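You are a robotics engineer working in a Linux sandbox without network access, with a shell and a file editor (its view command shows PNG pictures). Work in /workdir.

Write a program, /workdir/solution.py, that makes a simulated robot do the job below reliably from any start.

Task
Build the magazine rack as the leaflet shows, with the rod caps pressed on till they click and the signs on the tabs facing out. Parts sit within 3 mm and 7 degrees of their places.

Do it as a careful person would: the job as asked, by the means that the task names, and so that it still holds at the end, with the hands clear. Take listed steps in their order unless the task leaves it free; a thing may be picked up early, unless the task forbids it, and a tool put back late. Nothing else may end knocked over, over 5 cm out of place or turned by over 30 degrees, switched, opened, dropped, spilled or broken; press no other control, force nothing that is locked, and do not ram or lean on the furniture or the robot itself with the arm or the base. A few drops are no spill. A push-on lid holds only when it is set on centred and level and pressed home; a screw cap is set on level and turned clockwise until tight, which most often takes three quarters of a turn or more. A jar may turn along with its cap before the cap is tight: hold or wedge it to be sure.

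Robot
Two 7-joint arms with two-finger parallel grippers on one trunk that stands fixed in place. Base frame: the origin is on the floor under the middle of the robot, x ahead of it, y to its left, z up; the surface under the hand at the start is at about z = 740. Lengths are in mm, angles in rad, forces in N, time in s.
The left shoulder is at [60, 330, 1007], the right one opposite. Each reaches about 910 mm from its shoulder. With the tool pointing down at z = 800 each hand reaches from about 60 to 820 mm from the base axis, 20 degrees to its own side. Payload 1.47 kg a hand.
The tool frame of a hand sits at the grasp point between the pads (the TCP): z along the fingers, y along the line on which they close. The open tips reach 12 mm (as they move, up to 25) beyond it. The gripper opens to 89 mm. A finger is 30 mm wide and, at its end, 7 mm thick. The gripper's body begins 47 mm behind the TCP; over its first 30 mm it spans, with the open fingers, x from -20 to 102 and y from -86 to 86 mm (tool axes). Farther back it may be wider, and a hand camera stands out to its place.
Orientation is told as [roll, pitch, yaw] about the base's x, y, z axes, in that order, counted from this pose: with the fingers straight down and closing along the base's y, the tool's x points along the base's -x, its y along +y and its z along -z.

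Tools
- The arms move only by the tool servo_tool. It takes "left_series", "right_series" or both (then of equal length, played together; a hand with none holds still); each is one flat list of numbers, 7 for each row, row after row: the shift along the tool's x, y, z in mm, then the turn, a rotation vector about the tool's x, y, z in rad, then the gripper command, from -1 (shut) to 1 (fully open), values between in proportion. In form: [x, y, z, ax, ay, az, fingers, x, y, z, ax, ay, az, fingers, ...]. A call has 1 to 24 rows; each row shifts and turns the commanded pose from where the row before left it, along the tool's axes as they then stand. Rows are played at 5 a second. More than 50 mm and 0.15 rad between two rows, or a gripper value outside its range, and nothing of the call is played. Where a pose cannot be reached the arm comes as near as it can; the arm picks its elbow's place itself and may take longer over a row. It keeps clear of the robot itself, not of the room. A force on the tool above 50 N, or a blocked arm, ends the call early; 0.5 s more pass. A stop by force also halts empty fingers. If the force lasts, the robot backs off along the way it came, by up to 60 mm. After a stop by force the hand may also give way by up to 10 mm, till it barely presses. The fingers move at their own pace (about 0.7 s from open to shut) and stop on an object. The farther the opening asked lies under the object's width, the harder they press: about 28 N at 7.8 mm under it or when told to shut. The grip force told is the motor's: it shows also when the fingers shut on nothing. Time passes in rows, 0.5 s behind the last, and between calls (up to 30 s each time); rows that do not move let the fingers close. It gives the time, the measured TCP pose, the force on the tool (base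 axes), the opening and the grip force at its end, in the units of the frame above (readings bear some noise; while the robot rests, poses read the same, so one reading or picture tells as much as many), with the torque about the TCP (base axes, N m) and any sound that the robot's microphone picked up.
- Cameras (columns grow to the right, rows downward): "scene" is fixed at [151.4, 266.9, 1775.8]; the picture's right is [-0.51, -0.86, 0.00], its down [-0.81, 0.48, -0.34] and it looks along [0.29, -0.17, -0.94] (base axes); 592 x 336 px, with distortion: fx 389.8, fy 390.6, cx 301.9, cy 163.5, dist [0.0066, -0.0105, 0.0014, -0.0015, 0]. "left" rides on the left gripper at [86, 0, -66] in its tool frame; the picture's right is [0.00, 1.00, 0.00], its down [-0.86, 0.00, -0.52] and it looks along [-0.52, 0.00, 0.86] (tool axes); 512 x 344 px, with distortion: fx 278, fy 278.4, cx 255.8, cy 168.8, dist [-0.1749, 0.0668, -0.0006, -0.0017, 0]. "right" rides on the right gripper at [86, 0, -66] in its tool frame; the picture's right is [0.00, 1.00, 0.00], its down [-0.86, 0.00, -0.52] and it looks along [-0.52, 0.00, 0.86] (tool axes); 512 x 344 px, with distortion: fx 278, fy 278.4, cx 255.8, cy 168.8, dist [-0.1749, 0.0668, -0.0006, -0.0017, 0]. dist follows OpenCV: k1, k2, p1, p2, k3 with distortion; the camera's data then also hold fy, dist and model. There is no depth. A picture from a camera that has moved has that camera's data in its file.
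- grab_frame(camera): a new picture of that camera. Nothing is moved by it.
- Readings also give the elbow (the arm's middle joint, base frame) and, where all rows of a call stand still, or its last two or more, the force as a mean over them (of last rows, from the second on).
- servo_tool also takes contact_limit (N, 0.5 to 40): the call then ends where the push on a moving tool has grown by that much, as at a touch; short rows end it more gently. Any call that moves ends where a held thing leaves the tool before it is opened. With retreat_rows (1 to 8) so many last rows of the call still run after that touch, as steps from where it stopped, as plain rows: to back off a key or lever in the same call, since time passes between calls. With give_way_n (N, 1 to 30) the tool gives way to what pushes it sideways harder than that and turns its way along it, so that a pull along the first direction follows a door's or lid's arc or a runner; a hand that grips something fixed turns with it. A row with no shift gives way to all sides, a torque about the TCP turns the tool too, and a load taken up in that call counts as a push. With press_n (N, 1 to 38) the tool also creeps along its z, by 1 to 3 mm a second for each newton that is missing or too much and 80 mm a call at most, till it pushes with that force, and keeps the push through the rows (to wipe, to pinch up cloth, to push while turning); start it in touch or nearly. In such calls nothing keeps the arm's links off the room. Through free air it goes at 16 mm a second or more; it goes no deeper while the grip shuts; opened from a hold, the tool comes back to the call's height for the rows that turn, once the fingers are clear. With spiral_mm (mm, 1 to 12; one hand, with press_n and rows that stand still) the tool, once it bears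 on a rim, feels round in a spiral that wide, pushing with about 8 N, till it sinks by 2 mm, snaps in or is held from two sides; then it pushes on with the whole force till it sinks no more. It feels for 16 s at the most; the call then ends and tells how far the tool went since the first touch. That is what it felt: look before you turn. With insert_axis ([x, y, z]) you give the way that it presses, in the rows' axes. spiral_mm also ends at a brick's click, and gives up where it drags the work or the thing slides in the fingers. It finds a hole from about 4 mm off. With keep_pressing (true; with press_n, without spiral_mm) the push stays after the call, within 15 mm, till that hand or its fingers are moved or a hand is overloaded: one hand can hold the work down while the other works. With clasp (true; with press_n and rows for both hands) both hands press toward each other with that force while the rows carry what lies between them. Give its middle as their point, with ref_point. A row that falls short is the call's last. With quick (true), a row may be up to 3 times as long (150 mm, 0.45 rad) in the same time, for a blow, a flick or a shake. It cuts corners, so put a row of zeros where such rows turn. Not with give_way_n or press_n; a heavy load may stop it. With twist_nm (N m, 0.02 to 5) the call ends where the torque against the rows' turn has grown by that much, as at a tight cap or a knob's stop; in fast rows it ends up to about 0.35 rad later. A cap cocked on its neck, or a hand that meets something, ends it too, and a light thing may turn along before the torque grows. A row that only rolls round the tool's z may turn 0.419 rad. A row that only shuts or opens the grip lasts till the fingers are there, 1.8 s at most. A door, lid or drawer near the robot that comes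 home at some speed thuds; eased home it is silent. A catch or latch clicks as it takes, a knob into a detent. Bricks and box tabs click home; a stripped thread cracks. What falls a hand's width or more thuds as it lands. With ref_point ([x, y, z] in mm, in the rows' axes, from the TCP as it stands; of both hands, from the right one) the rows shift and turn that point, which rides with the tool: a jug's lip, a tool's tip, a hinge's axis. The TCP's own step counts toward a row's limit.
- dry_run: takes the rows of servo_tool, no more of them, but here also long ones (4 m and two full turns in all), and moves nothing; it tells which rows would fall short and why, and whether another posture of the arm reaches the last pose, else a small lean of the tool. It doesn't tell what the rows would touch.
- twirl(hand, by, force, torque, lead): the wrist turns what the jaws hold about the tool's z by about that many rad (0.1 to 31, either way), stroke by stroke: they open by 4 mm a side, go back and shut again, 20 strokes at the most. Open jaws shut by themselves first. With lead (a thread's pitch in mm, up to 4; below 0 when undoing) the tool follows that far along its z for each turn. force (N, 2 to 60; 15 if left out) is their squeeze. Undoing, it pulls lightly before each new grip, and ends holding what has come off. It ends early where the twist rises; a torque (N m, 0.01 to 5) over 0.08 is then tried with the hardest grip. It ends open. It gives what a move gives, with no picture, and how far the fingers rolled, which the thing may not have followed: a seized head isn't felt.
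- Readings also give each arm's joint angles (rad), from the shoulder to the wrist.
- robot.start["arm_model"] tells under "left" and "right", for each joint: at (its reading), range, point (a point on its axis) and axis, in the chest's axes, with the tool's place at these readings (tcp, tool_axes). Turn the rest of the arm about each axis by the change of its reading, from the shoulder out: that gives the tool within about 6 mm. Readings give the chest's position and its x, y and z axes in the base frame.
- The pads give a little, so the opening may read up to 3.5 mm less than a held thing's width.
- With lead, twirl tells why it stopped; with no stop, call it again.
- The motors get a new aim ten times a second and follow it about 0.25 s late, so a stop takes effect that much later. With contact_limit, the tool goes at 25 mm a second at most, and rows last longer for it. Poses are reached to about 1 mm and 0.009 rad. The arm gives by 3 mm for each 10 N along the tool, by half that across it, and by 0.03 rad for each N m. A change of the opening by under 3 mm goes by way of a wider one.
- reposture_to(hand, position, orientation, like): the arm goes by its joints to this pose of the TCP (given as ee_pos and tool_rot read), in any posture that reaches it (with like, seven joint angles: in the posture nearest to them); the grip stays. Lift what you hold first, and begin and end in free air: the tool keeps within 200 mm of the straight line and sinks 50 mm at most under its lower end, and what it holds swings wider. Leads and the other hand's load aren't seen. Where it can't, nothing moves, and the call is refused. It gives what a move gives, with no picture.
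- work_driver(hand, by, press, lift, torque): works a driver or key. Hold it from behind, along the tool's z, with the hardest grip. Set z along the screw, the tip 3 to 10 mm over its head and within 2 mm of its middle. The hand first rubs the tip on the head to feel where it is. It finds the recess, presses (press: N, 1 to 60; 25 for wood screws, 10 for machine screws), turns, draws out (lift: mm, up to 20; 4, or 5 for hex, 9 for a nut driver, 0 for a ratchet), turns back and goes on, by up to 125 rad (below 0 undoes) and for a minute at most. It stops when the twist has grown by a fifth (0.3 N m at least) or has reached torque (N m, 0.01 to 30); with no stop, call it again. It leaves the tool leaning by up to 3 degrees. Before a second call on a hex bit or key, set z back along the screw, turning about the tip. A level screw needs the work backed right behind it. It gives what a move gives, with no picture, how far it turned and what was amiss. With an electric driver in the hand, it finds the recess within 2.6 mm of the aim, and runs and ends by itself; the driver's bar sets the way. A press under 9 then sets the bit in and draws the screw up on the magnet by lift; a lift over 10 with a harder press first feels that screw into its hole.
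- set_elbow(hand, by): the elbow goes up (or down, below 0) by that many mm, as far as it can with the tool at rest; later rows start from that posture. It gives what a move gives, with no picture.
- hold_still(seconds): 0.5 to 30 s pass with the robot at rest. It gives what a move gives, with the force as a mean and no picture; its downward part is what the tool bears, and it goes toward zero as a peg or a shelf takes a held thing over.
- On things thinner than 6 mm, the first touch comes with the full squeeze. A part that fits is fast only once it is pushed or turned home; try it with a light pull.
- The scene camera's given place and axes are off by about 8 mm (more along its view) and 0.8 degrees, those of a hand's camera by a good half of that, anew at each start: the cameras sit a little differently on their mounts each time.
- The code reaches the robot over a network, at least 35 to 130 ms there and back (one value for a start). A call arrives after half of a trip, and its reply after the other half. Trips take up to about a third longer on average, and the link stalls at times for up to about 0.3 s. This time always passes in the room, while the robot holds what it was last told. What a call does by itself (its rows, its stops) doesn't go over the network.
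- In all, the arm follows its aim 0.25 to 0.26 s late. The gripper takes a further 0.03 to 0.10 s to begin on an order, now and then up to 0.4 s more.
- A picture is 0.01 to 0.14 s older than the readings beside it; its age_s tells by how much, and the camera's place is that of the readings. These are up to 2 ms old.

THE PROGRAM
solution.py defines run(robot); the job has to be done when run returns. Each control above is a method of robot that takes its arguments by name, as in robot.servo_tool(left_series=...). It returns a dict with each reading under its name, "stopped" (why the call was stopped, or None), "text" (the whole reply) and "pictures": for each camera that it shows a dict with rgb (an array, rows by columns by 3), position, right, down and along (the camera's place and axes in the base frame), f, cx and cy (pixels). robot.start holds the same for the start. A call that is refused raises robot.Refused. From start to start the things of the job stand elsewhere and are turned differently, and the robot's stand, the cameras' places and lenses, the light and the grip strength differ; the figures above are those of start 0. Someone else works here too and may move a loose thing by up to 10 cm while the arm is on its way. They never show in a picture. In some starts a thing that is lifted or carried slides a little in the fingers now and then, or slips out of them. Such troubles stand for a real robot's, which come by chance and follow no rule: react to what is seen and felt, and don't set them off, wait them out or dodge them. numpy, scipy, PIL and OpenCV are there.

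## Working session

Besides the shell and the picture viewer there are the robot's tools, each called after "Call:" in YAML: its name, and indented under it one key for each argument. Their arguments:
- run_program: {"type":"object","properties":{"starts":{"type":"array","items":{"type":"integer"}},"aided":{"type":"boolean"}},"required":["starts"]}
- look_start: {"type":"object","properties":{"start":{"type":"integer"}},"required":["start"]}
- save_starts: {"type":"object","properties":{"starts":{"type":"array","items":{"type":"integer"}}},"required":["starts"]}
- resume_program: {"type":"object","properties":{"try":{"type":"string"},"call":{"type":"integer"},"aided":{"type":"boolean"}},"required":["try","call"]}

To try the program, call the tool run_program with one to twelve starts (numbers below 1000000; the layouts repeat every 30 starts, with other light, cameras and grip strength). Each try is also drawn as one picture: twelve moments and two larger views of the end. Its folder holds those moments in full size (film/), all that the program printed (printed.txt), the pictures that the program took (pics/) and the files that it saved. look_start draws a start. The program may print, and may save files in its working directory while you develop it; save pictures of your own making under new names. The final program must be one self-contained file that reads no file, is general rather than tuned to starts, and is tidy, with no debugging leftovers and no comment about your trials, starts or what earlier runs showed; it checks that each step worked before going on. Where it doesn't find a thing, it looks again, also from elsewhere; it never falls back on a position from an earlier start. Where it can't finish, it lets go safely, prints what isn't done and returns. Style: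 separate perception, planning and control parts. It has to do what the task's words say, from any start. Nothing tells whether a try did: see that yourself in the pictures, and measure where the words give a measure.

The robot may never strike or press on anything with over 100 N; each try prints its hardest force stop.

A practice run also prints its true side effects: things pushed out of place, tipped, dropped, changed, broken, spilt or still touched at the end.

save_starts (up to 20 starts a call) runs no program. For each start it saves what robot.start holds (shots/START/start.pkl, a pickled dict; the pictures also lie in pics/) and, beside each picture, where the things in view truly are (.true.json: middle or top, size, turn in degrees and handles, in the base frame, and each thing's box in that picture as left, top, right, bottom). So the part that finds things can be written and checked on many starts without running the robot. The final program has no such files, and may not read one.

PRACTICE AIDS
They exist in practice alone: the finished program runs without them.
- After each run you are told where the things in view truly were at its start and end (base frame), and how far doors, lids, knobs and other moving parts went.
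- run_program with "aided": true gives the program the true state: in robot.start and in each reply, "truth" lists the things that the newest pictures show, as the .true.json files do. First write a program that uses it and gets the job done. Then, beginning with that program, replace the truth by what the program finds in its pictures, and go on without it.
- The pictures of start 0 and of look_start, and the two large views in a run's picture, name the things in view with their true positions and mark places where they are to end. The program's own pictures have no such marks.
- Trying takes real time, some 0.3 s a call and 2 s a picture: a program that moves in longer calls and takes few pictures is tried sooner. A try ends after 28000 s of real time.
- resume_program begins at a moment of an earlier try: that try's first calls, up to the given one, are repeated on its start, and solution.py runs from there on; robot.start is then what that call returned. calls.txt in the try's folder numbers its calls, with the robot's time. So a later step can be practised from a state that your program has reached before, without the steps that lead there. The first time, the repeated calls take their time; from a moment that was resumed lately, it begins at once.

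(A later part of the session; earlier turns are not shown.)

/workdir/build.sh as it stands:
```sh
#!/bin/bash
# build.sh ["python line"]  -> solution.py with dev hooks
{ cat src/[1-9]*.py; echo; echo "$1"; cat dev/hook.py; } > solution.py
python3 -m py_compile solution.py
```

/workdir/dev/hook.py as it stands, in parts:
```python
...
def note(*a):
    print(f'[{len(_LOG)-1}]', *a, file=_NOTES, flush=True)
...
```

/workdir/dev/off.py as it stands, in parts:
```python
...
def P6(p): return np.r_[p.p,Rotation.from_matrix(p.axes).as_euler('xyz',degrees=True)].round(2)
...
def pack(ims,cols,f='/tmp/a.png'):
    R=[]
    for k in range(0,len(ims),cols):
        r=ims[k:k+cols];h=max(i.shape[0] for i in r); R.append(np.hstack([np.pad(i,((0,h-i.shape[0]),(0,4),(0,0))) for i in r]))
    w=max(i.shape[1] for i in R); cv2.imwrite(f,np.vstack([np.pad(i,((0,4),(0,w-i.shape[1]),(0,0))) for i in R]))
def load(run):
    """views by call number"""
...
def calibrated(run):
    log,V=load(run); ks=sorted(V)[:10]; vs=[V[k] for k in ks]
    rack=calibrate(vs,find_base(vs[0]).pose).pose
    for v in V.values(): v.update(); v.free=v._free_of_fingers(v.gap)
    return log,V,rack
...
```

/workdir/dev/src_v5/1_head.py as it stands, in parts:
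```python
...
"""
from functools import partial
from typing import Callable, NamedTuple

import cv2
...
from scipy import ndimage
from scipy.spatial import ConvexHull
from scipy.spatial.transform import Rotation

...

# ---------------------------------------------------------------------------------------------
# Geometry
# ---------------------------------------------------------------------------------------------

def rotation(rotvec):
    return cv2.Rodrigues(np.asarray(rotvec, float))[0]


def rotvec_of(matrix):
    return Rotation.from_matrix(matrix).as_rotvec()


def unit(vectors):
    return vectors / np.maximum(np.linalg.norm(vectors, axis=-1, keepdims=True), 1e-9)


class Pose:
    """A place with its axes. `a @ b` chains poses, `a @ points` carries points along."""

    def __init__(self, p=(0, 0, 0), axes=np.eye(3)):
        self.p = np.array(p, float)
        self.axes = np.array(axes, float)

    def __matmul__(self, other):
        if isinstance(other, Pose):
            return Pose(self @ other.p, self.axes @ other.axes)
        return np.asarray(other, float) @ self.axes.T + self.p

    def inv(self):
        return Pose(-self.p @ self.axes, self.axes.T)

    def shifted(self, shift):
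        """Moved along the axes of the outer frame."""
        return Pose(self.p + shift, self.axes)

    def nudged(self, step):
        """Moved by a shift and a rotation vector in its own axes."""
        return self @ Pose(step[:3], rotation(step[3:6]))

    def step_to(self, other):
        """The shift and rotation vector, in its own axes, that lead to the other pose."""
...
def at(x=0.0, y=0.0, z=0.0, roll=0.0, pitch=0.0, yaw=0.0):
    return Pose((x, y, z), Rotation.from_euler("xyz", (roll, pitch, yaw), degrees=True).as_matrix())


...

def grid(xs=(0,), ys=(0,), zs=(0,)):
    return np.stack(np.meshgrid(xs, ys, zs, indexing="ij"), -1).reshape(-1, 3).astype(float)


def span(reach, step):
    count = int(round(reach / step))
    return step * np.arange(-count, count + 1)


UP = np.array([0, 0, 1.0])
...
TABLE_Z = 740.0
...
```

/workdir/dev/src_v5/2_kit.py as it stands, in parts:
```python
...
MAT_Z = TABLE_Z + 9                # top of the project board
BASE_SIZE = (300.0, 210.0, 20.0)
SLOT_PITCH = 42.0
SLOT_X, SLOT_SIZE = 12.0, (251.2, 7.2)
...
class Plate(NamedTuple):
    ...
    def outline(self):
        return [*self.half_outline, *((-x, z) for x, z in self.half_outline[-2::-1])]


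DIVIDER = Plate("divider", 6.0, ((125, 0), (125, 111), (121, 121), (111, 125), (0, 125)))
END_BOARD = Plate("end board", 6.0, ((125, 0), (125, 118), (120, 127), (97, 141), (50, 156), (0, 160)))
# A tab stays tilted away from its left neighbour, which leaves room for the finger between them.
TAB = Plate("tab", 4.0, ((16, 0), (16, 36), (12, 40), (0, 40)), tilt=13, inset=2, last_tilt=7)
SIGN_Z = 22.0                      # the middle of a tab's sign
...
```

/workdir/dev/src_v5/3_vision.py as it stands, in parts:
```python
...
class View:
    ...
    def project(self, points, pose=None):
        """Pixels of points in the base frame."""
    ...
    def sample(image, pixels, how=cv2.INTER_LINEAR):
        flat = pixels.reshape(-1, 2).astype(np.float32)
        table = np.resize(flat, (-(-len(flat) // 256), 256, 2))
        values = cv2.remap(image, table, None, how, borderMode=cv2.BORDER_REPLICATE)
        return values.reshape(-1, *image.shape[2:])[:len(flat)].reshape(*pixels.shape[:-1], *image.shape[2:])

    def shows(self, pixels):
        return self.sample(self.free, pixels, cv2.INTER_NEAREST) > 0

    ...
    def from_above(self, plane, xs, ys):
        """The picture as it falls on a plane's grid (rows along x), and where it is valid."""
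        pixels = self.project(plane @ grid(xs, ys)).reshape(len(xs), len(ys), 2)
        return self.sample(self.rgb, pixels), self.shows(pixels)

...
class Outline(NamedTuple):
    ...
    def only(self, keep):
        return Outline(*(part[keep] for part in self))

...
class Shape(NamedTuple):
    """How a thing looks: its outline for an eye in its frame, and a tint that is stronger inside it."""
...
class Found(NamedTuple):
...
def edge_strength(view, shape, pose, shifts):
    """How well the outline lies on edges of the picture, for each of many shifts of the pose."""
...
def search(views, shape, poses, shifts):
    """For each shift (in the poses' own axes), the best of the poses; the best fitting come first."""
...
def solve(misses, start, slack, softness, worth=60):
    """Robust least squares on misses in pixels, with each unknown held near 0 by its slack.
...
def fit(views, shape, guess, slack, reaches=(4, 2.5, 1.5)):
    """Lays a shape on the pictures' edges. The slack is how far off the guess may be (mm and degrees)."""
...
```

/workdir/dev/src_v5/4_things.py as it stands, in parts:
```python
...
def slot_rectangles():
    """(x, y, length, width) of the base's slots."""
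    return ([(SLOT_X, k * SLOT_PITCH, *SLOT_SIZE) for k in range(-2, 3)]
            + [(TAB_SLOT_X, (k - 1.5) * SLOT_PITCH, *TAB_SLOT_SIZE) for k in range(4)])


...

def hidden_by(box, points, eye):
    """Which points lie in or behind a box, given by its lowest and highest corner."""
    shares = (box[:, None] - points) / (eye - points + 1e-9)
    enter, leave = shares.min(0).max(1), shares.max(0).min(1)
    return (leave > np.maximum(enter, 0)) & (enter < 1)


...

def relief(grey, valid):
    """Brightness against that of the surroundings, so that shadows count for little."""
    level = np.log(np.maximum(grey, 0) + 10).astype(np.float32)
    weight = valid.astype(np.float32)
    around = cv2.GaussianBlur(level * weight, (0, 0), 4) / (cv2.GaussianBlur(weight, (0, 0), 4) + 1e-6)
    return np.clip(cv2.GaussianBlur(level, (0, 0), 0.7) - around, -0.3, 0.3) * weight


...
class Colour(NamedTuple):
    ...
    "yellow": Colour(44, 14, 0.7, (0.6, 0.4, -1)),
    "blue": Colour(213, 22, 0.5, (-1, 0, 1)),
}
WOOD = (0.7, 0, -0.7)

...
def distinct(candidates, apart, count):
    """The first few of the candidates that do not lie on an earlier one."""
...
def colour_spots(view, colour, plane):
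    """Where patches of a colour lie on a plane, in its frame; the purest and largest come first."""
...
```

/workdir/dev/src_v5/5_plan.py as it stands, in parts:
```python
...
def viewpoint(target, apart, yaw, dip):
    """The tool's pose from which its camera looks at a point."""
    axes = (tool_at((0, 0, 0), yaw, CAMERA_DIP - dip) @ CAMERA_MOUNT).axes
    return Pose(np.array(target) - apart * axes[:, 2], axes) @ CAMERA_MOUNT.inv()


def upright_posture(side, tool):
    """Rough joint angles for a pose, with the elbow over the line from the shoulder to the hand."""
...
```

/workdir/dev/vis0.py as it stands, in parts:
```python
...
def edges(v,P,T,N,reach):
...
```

```bash
cd /workdir && cat > /tmp/k.py <<'E'
exec(open('dev/off.py').read())
sys.path.insert(0,'dev'); from kin import Kin
st=pickle.load(open('shots/0/start.pkl','rb')); K={h:Kin(st,h) for h in ('left','right')}
Bs=[(415,60),(415,210),(465,10),(465,210),(515,60),(515,160)]
def reach(h,t):
    q,e,P=K[h].ik(t.p,t.axes,np.array(upright_posture(h,t)))
    return e,np.linalg.norm(P[4]-P[1])
for h,ys in (('left',(420,180,-60,-140)),('right',(-60,-140,-380))):
  for apart,dip,x in ((400,80,-10),(380,70,-30),(380,92,-30),(350,68,-30),(400,90,-40)):
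    print(h,apart,dip,viewpoint((x,0,0),apart,180,dip).p.round(),[ '%d:%.0f/%.0f'%(y,*np.max([reach(h,at(*B,769)@viewpoint((x,y,0),apart,180,dip)) for B in Bs],0)) for y in ys])
E
python3 /tmp/k.py
```

```text
left 400 80 [  3.  -0. 301.] ['420:0/462', '180:0/408', '-60:0/505', '-140:0/560']
left 380 70 [ 28.  -0. 276.] ['420:0/504', '180:0/455', '-60:0/542', '-140:0/590']
left 380 92 [-80.   0. 277.] ['420:0/368', '180:0/284', '-60:0/425', '-140:0/487']
left 350 68 [ 26.  -0. 246.] ['420:0/495', '180:0/446', '-60:0/534', '-140:0/582']
left 400 90 [-80.   0. 299.] ['420:0/385', '180:0/308', '-60:0/441', '-140:0/501']
right 400 80 [  3.  -0. 301.] ['-60:0/574', '-140:0/519', '-380:0/412']
right 380 70 [ 28.  -0. 276.] ['-60:0/604', '-140:0/553', '-380:0/459']
right 380 92 [-80.   0. 277.] ['-60:0/504', '-140:0/441', '-380:0/290']
right 350 68 [ 26.  -0. 246.] ['-60:0/596', '-140:0/545', '-380:0/450']
right 400 90 [-80.   0. 299.] ['-60:0/517', '-140:0/456', '-380:0/313']
```

```bash
cd /workdir && cat > /tmp/v.py <<'E'
exec(open('dev/off.py').read())
log,V,rack=calibrated('027_start18'); mat=rack@at(z=-20)
ks=sorted(V)
c=[(k,P6(rack.inv()@V[k].pose)[:3].round()) for k in ks if k>330 and (rack.inv()@V[k].pose).p[1]<-150]; print(c)
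ims=[]
def rect(v,xs,ys,z):
    im,ok=v.from_above(mat@at(z=z),xs,ys); im=(255*(np.clip(im,0,255)/255)**.6).astype(np.uint8)[...,::-1].copy()
    for x in range(-200,200,20):
        if xs[0]<=x<xs[-1]: r=int((x-xs[0])*2); cv2.line(im,(0,r),(12,r),(0,255,255)); cv2.putText(im,str(x),(14,r+4),0,.35,(0,255,255))
    for y in range(-400,400,20):
        if ys[0]<=y<ys[-1]: r=int((y-ys[0])*2); cv2.line(im,(r,0),(r,10),(0,255,255)); cv2.putText(im,str(y),(r-14,22),0,.33,(0,255,255))
    return im
k=[k for k,p in c if p[2]>200]
ims.append(rect(V[k[0]],np.arange(-170,170,.5),np.arange(-400,-100,.5),6))
ims.append(rect(V[k[-1]],np.arange(-170,170,.5),np.arange(-400,-100,.5),6))
pack(ims,2)
E
python3 /tmp/v.py
```

```text
[(335, array([-212., -290.,   64.])), (354, array([-217., -250.,  243.])), (356, array([-214., -163.,  119.])), (361, array([-213., -167.,   64.])), (386, array([-212., -251.,  244.])), (388, array([-214., -358.,  120.])), (393, array([-212., -352.,   64.])), (426, array([-214., -251.,  241.])), (428, array([-213., -227.,  120.])), (433, array([-215., -229.,   65.]))]
```

View /tmp/a.png

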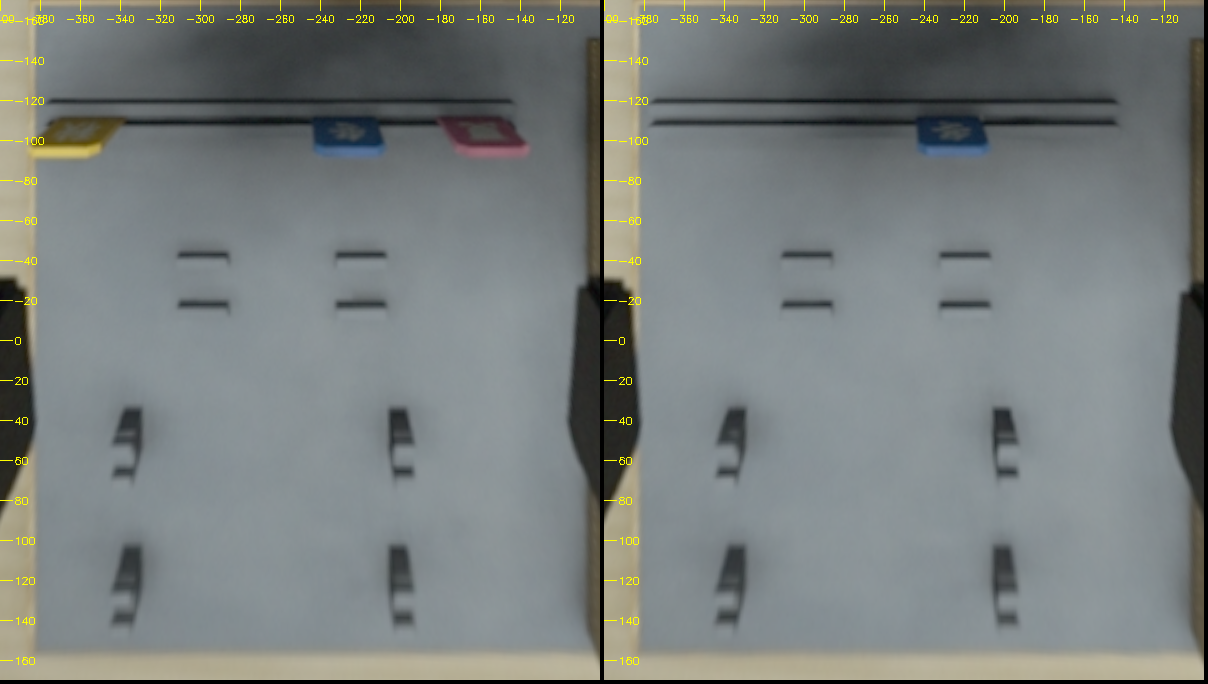

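```bash
cd /workdir && python3 - <<'E'
def sub(f, *pairs):
    s=open(f).read()
    for a,b in pairs:
        assert s.count(a)==1,(f,a,s.count(a))
        s=s.replace(a,b)
    open(f,'w').write(s)

sub('src/1_head.py',
('from functools import partial\n','from functools import partial\nfrom itertools import islice, permutations, product\n'),
('import ConvexHull\n','import ConvexHull, KDTree, distance_matrix\n'),
('''def span(reach, step):''','''def filled(low, high, step):
    """Points that fill a box. One with no extent along an axis has them in its middle."""
    return grid(*(np.linspace(a, b, int((b - a) / step) + 2) if b > a else [(a + b) / 2] for a, b in zip(low, high)))


def span(reach, step):'''),
('''def grid(xs''','''def angle_between(a, b):
    return np.degrees(np.arccos(np.clip(unit(a) @ unit(b), -1, 1)))


def grid(xs'''))

sub('src/2_kit.py',
('BASE_SIZE = (300.0','''MAT_SIZE = (330.0, 774.0)
# The holders on it as (x, y, length, width, height): board forks, tab rail, cap chocks and rod rests.
HOLDERS = ([(x, 163 + 48 * k, 30, 16, 12) for x in (-80, 80) for k in range(5)]
           + [(-110, -260, 14, 232, 10)]
           + [(x, y, 6, 26, 6) for x in (-38, -12) for y in (-219, -299)]
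           + [(x, y, 22, 10, 22) for x in (50, 120) for y in (-200, -331)])
BASE_SIZE = (300.0'''),
('''for x, z in self.half_outline[-2::-1])]
''','''for x, z in self.half_outline[-2::-1])]

    def top_at(self, x):
        return np.interp(np.abs(x), *np.transpose(self.half_outline[:0:-1]))
'''))

sub('src/3_vision.py',
('''    def shows(self, pixels):''','''    def shows(self, pixels):'''),
('''        table = np.resize(flat, (-(-len(flat) // 256), 256, 2))''','''        table = np.resize(flat, (len(flat) // 256 + 1, 256, 2))'''))

s=open('src/4_things.py').read()
a=s.index('def hidden_by('); b=s.index('def relief(')
s=s[:a]+'''def hidden(points, eye, standing):
    """Which points lie in or behind the plates that stand, each with its pose and a margin for its lean."""
    result = np.zeros(len(points), bool)
    for plate, pose, margin in standing:
        reach = np.array([plate.length / 2 + 2, plate.thickness / 2 + margin])
        box = np.array([(*-reach, -1), (*reach, plate.top_at(plate.length / 4))])
        local = pose.inv() @ points
        shares = (box[:, None] - local) / (pose.inv() @ eye - local + 1e-9)
        enter, leave = shares.min(0).max(1), shares.max(0).min(1)
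        result |= (leave > np.maximum(enter, 0)) & (enter < 1)
    return result


def behind(standing, shape, pose):
    """What the standing plates leave to be seen of a shape near this pose."""
    def outline(eye):
        whole = shape.outline(eye)
        return whole.only(~hidden(pose @ whole.points, pose @ eye, standing))
    return Shape(outline, shape.tint)


'''+s[b:]
s=s.replace('''    "blue": Colour(213, 22, 0.5, (-1, 0, 1)),
''','''    "blue": Colour(213, 22, 0.5, (-1, 0, 1)),
    "brown": Colour(18, 9, 0.4, (0.3, -0.3, -0.6)),
''')
open('src/4_things.py','w').write(s)

open('src/4b_strays.py','w').write('''# ---------------------------------------------------------------------------------------------
# Perception: parts that are out of their places
# ---------------------------------------------------------------------------------------------

SKIN = 3.0                         # things are known by their cores, which lie so far under their surfaces


def plate_core(plate):
    points = filled((SKIN - plate.length / 2, 0, SKIN), (plate.length / 2 - SKIN, 0, plate.height - SKIN), 3)
    return points[points[:, 2] <= plate.top_at(points[:, 0]) - SKIN]


def round_core(profile):
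    ys, radii = np.transpose(profile)
    points = filled((-radii.max(), ys[0] + SKIN, -radii.max()), (radii.max(), ys[-1] - SKIN, radii.max()), 2)
    return points[np.hypot(points[:, 0], points[:, 2]) <= np.interp(points[:, 1], ys, radii) - SKIN + 0.5]


def box_core(x, y, length, width, height):
    reach = np.array([length, width]) / 2 - SKIN
    return filled((*((x, y) - reach), SKIN), (*((x, y) + reach), height - SKIN), 3)


class Scene:
    """What is known to stand on the table; `things` are parts with their poses."""

    def __init__(self, mat, rack, things):
        self.mat = mat
        self.standing = [(part.plate, pose, 0) for part, pose in things if part.plate]
        base = box_core(0, 0, *BASE_SIZE) - BASE_SIZE[2] * UP
        for x, y, length, width in slot_rectangles():
            base = base[(np.abs(base[:, :2] - (x, y)) > (length / 2 + SKIN, width / 2 + SKIN)).any(1)]
        holders = np.concatenate([box_core(*holder) for holder in HOLDERS])
        self.cores = KDTree(np.concatenate([rack @ base, mat @ holders, *(pose @ part.core for part, pose in things)]))

    def height_over_ground(self, points):
        local = self.mat.inv() @ points
        on_mat = (np.abs(local[:, :2]) < np.array(MAT_SIZE) / 2 + SKIN).all(1)
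        return local[:, 2] + np.where(on_mat, 0, MAT_Z - TABLE_Z)

    def has_room_for(self, core):
        """Whether a thing can lie there without being in or through another."""
        inside = (self.cores.query(core, distance_upper_bound=9)[0] < 3.3) | (self.height_over_ground(core) < -2)
        return inside.mean() < 0.015


def edge_volume(views, frame, ranges):
    """For each point of a grid, how well the pictures agree that an edge runs through it along x."""
    points = frame @ grid(*ranges)
    total = count = 0
    for view in views:
        right, down = view.slopes(None)
        along = unit(np.subtract(*view.project(frame @ grid((-100, 100), [(frame.inv() @ view.pose.p)[1]]))))
        across, lengthwise = (np.linalg.norm(right * u + down * v, axis=-1) for u, v in (along[::-1] * (1, -1), along))
        strength = np.float32(np.maximum(across - lengthwise, 0))
        pixels = view.project(points)
        shown = view.shows(pixels)
        total, count = total + shown * view.sample(strength / (strength + 0.06), pixels), count + shown
    return (total / np.maximum(count, 3)).reshape([len(values) for values in ranges])


def toppled_poses(views, mat, plate):
    """Poses of a board across the table for which its upper and lower rim lie on edges; the best come first."""
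    cell, margin = 2.0, 95
    xs, ys, zs = span(90, 15), span(650, cell), np.arange(-50, 250, cell)
    volume = np.float32(ndimage.maximum_filter(edge_volume(views, mat, (xs, ys, zs)), (1, 3, 3)))
    rims = np.array([(x, 0, z) for x in xs for z in (0, plate.top_at(x))])
    weights = np.tile((1, 2), len(xs))
    rolls, places = span(98, 2), np.arange(len(ys) - 2 * margin)
    turns = list(product(span(5, 2.5), span(19.5, 1.5)))
    scores, poses = [], []
    for roll in rolls:
        sums = np.zeros((len(turns), len(places), 24), np.float32)
        for total, (pitch, yaw) in zip(sums, turns):
            cells = np.round(at(0, 0, 0, roll, pitch, yaw) @ rims / cell).astype(int) + (0, margin, 25)
            for k, (_, y, z) in enumerate(cells):
                total += weights[k] * volume[k // 2, y:y + len(places), z:z + 24]
        turn, height = np.divmod(sums.transpose(1, 0, 2).reshape(len(places), -1).argmax(1), 24)
        scores.append(sums[turn, places, height])
        poses.append([(SLOT_X / 2, ys[margin + k], cell * height[k], roll, *turns[turn[k]]) for k in places])
    scores = np.array(scores)
    peaks = np.argwhere(scores == ndimage.maximum_filter(scores, (3, 5)))
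    return (mat @ at(*poses[roll][place]) for roll, place in peaks[np.argsort(-scores[tuple(peaks.T)])])


def plain_face(views, scene, pose):
    """The share of a board's face, as far as it shows, that is free of edges."""
    face = pose @ grid((-80, -65, -50, 50, 65, 80), [0], np.arange(12, 112, 2))
    standing = [(plate, place, 5) for plate, place, _ in scene.standing]
    slopes = []
    for view in views:
        if abs(unit(view.pose.p - face.mean(0)) @ pose.axes[:, 1]) > 0.35:
            pixels = view.project(face[~hidden(face, view.pose.p, standing)])
            slope = np.linalg.norm(view.slopes(None), axis=(0, -1))
            slopes += list(view.sample(slope, pixels)[view.shows(pixels)])
    return np.mean(np.less(slopes, 0.1)) if len(slopes) > 40 else 0.0


def find_stray_board(views, scene, part):
    """A board that leans or lies on other things, or stands where it should not."""
    def possible(pose):
        return scene.has_room_for(pose @ part.core[::7]) and plain_face(views, scene, pose) > 0.85

    fits = []
    for pose in islice(filter(possible, islice(toppled_poses(views, scene.mat, part.plate), 400)), 12):
        near = nearest_views(views, pose.p, 7)
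        pose = next(search(near, behind(scene.standing, part.carried, pose), [pose], grid(span(60, 1.5), (-2, 0, 2)))).pose
        pose, quality = fit(near, behind(scene.standing, part.carried, pose), pose, (3, 3, 3, 3, 2, 2))
        if possible(pose):
            fits.append(Found(pose, quality * plain_face(near, scene, pose) ** 2))
        note('   stray', P6(scene.mat.inv() @ pose), round(quality, 2), round(plain_face(near, scene, pose), 2), possible(pose))
    return max(fits, key=lambda found: found.quality, default=Found(None, 0))


def nearest_views(views, point, count):
    return sorted(views, key=lambda view: np.linalg.norm((view.pose.p - point)[:2]))[:count]


def colour_crossings(views, scene, colour):
    """Patches of a colour that belong to nothing known, by where the most lines of sight to them meet."""
    rays = [(k, view.pose.p, unit(scene.mat @ spot - view.pose.p))
            for k, view in enumerate(views) for spot in islice(colour_spots(view, colour, scene.mat), 20)]
    if not rays:
        return []
    owners, eyes, ways = map(np.array, zip(*rays))
    flats = np.eye(3) - ways[:, :, None] * ways[:, None]
    spots = []
    for pair in np.argwhere(np.triu(ways @ ways.T < 0.98) & (owners[:, None] != owners)):
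        point = np.linalg.solve(flats[pair].sum(0), np.einsum("nij,nj->i", flats[pair], eyes[pair]))
        misses = np.linalg.norm(np.cross(point - eyes, ways), axis=1)
        if misses[pair].max() < 3 and -5 < scene.height_over_ground(point[None])[0] < 190:
            spots.append(Found(Pose(point), len(set(owners[misses < 4])) - misses[pair].max() / 10))
    spots = distinct(sorted(spots, key=lambda spot: -spot.quality), (20, 20, 40), 30)
    return [spot.pose.p for spot in spots
            if scene.cores.query(spot.pose.p)[0] > 3.5 and abs((scene.mat.inv() @ spot.pose.p)[0]) < 230]


def find_stray_at(views, scene, part, spot):
    """A small part whose coloured patch is at this spot, however it lies."""
    shape = part.astray.shape
    poses = [Pose(spot) @ attitude @ Pose(-part.middle) for attitude in part.astray.attitudes()]
    shifts = grid(span(1.5, 1.5), span(1.5, 1.5), span(2, 2))
    scores = [np.mean([edge_strength(view, shape, pose, shifts) for view in views], axis=0).max() for pose in poses]
    rough = [poses[k] for k in np.argsort(scores)[::-1][:8]]
    fits = [fit(views, shape, pose, (3, 3, 3, 15, 15, 15)) for pose in rough]
    best = max(fits, key=lambda found: found.quality)
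    if part.astray.reversal:
        fits = [fit(views, shape, best.pose @ turn, (1, 1, 1, 3, 3, 3), reaches=(2.5, 1.5)) for turn in (Pose(), part.astray.reversal)]
        note('   reversal', [round(f.quality, 2) for f in fits])
        best = max(fits, key=lambda found: found.quality)
    note('   stray', P6(scene.mat.inv() @ best.pose), round(best.quality, 2))
    return best


def sign_side(views, tab):
    """The pose of a tab that has been found by its outline, turned so that its sign is on the right face."""
    view = max(views, key=lambda view: abs(unit(view.pose.p - tab.p) @ tab.axes[:, 1]))
    if (view.pose.p - tab.p) @ tab.axes[:, 1] < 0:
        tab = tab @ at(yaw=180)
    colours = view.colours(tab @ grid(span(12, 1), [TAB.thickness / 2], SIGN_Z + span(12, 1)))
    shares = colours / (colours.sum(1, keepdims=True) + 1)
    note('   sign', np.linalg.norm(shares.std(0)).round(3))
    return tab if np.linalg.norm(shares.std(0)) > 0.02 else tab @ at(yaw=180)


''')
E
ls src; sed -i 's/cat src\/\[1-9\]\*.py/cat $(LC_ALL=C ls src\/[1-9]*.py)/' build.sh; LC_ALL=C ls src/[1-9]*.py
```

```text
1_head.py
2_kit.py
3_vision.py
4_things.py
4b_strays.py
5_plan.py
6_control.py
7_steps.py
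src/1_head.py
src/2_kit.py
src/3_vision.py
src/4_things.py
src/4b_strays.py
src/5_plan.py
src/6_control.py
src/7_steps.py
```

```bash
cd /workdir && ls && wc -l src/*.py dev/src_v5/*.py && cat build.sh && cat dev/hook.py
```

```text
__pycache__
build.sh
dev
pics
runs
shots
solution.py
src
start0
survey.py
   112 src/1_head.py
    65 src/2_kit.py
   256 src/3_vision.py
   304 src/4_things.py
   165 src/4b_strays.py
   177 src/5_plan.py
   158 src/6_control.py
   520 src/7_steps.py
   102 dev/src_v5/1_head.py
    56 dev/src_v5/2_kit.py
   256 dev/src_v5/3_vision.py
   306 dev/src_v5/4_things.py
   177 dev/src_v5/5_plan.py
   158 dev/src_v5/6_control.py
   520 dev/src_v5/7_steps.py
  3332 total
#!/bin/bash
# build.sh ["python line"]  -> solution.py with dev hooks
{ cat $(LC_ALL=C ls src/[1-9]*.py); echo; echo "$1"; cat dev/hook.py; } > solution.py
python3 -m py_compile solution.py


# ===== development hooks =====
import pickle as _pk, sys as _sys
np.set_printoptions(precision=2, suppress=True, linewidth=200)
def P6(p): return np.r_[p.p, Rotation.from_matrix(p.axes).as_euler('xyz', degrees=True)].round(2)
_LOG = []
class _Spy:
    def __init__(s, r):
        s.old = []; s._r = r; s.start = r.start; s.Refused = r.Refused; s.f = open('trace.txt', 'w')
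        if 'FROM' in globals():
            _LOG.extend(_pk.load(open(f'/workdir/runs/{FROM[0]}/log.pk', 'rb'))[:FROM[1] + 1]); s.start = {}
            for o in _LOG:
                if not isinstance(o[2], str): s.start.update(o[2])
        else: _LOG.append(('start', {}, s.start))
    def __getattr__(s, n):
        def call(**k):
            if len(_LOG) < len(s.old):
                o = s.old[len(_LOG)]; assert o[0] == n, ('replay differs', len(_LOG), o[0], n)
                _LOG.append(o)
                if isinstance(o[2], str): raise s.Refused(o[2])
                return o[2]
            try: rep = getattr(s._r, n)(**k)
            except s.Refused as e:
                _LOG.append((n, k, str(e))); print(len(_LOG) - 1, n, 'REFUSED', e, file=s.f, flush=True); raise
            _LOG.append((n, k, rep))
            hs = [h for h in ('left', 'right') if h + '_series' in k or k.get('hand') == h]
            o = {a: b for a, b in k.items() if 'series' not in a and a not in ('position', 'orientation', 'like', 'hand')}
            line = f"{len(_LOG)-1} {n[:5]} {o or ''}"
            for h in hs:
                if h + '_ee_pos' in rep:
                    line += f" t{rep['time_s']} {h[0]} n{len(k.get(h+'_series',[]))//7} {rep[h+'_ee_pos']} {np.degrees(rep[h+'_tool_rot']).round(1)} F{rep[h+'_wrist_force']} T{rep[h+'_torque']} g{rep[h+'_finger_gap']} e{rep[h+'_elbow'][2]:.0f}"
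            ex = [l for l in rep.get('text', '').split('\n') if not l.startswith(('left_', 'right_', 'chest', 'time_s', 'taken', 'left joints', 'right joints'))]
            print(line, *ex, file=s.f, flush=True)
            return rep
        return call
def note(*a):
    print(f'[{len(_LOG)-1}]', *a, file=_NOTES, flush=True)
_NOTES = open('notes.txt', 'w') if 'OFFLINE' not in globals() else _sys.stdout
_run = run
def run(robot):
    try: _run(_Spy(robot))
    finally: _pk.dump(_LOG, open('log.pk', 'wb'))
def dev_steps(b):
    steps = b.steps()
    if 'ONLY' in globals(): steps = [s for s in steps if any(k in s[0] for k in ONLY)]
    if 'FROM' not in globals(): return steps
    rd = {}; V = []
    for n, k, r in _LOG:
        if isinstance(r, str): continue
        rd.update(r)
        if n == 'grab_frame' and len(V) < 10:
            h = k['camera']; V.append(View(r['pictures'][h], getattr(b, h).camera, at(*rd[h+'_ee_pos'], *np.degrees(rd[h+'_tool_rot'])) @ FINGERS_DOWN, rd[h+'_finger_gap']))
    b.rack = calibrate(V, find_base(V[0]).pose).pose
    b.mat = b.rack @ at(z=-20)
    for h in (b.left, b.right): h.camera.grey = grey_of_mat([v for v in V if v.camera is h.camera], b.mat)
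    done = [n for n, _ in steps][:[n for n, _ in steps].index(FROM[2])]
    for n, f in steps:
        if n in done and n.startswith(('divider', 'end board')): b.boards[f.args[1]] = f.args[0]
        if n in done and n.endswith(' tab'): b.tabs.append(f.args[0])
    if b.tabs: b.tab_hand = b.left if b.rack.p[1] < 135 else b.right
    for h in (b.left, b.right): h.opening = 0 if h.reading('finger_force') > 10 else h.gap
    if 'EXTRA' in globals(): return [('extra', lambda: EXTRA(b))]
    return steps[[n for n, _ in steps].index(FROM[2]):]
if 'DROP' in globals():
    import random as _random
    _play = Link.play; _D = {}
    def _dplay(self, moves, **o):
        if not _D:
            r = _random.Random(str(self.robot.start['left_ee_pos']) + str(self.robot.start['pictures']['left']['position']) + str(DROP.get('seed', 0)))
            _D.update(nth=r.choice(DROP['nth']), rows=r.randint(*DROP['rows']), loads=[]); note('DROP PLAN', _D)
        for hand, stations in moves.items():
            if hand.load and not hand.opening and _D['rows'] >= 0 and any(k in hand.load.part.name for k in DROP['parts']):
                if hand.load not in _D['loads']: _D['loads'].append(hand.load)
                if len(_D['loads']) - 1 == _D['nth']:
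                    k = _D['rows']; _D['rows'] -= len(stations)
                    if k < len(stations):
                        _play(self, {hand: stations[:k + 1]}, **o)
                        note('DROP', hand.load.part.name, P6(hand.load_pose))
                        g = 2 * (hand.load.part.width + 6) / FULL_GAP - 1
                        self.call('servo_tool', **{hand.side + '_series': [0, 0, 0, 0, 0, 0, g] * 3})
                        hand.check_load(f'({hand.side} hand): the held thing left')
        return _play(self, moves, **o)
    Link.play = _dplay
```

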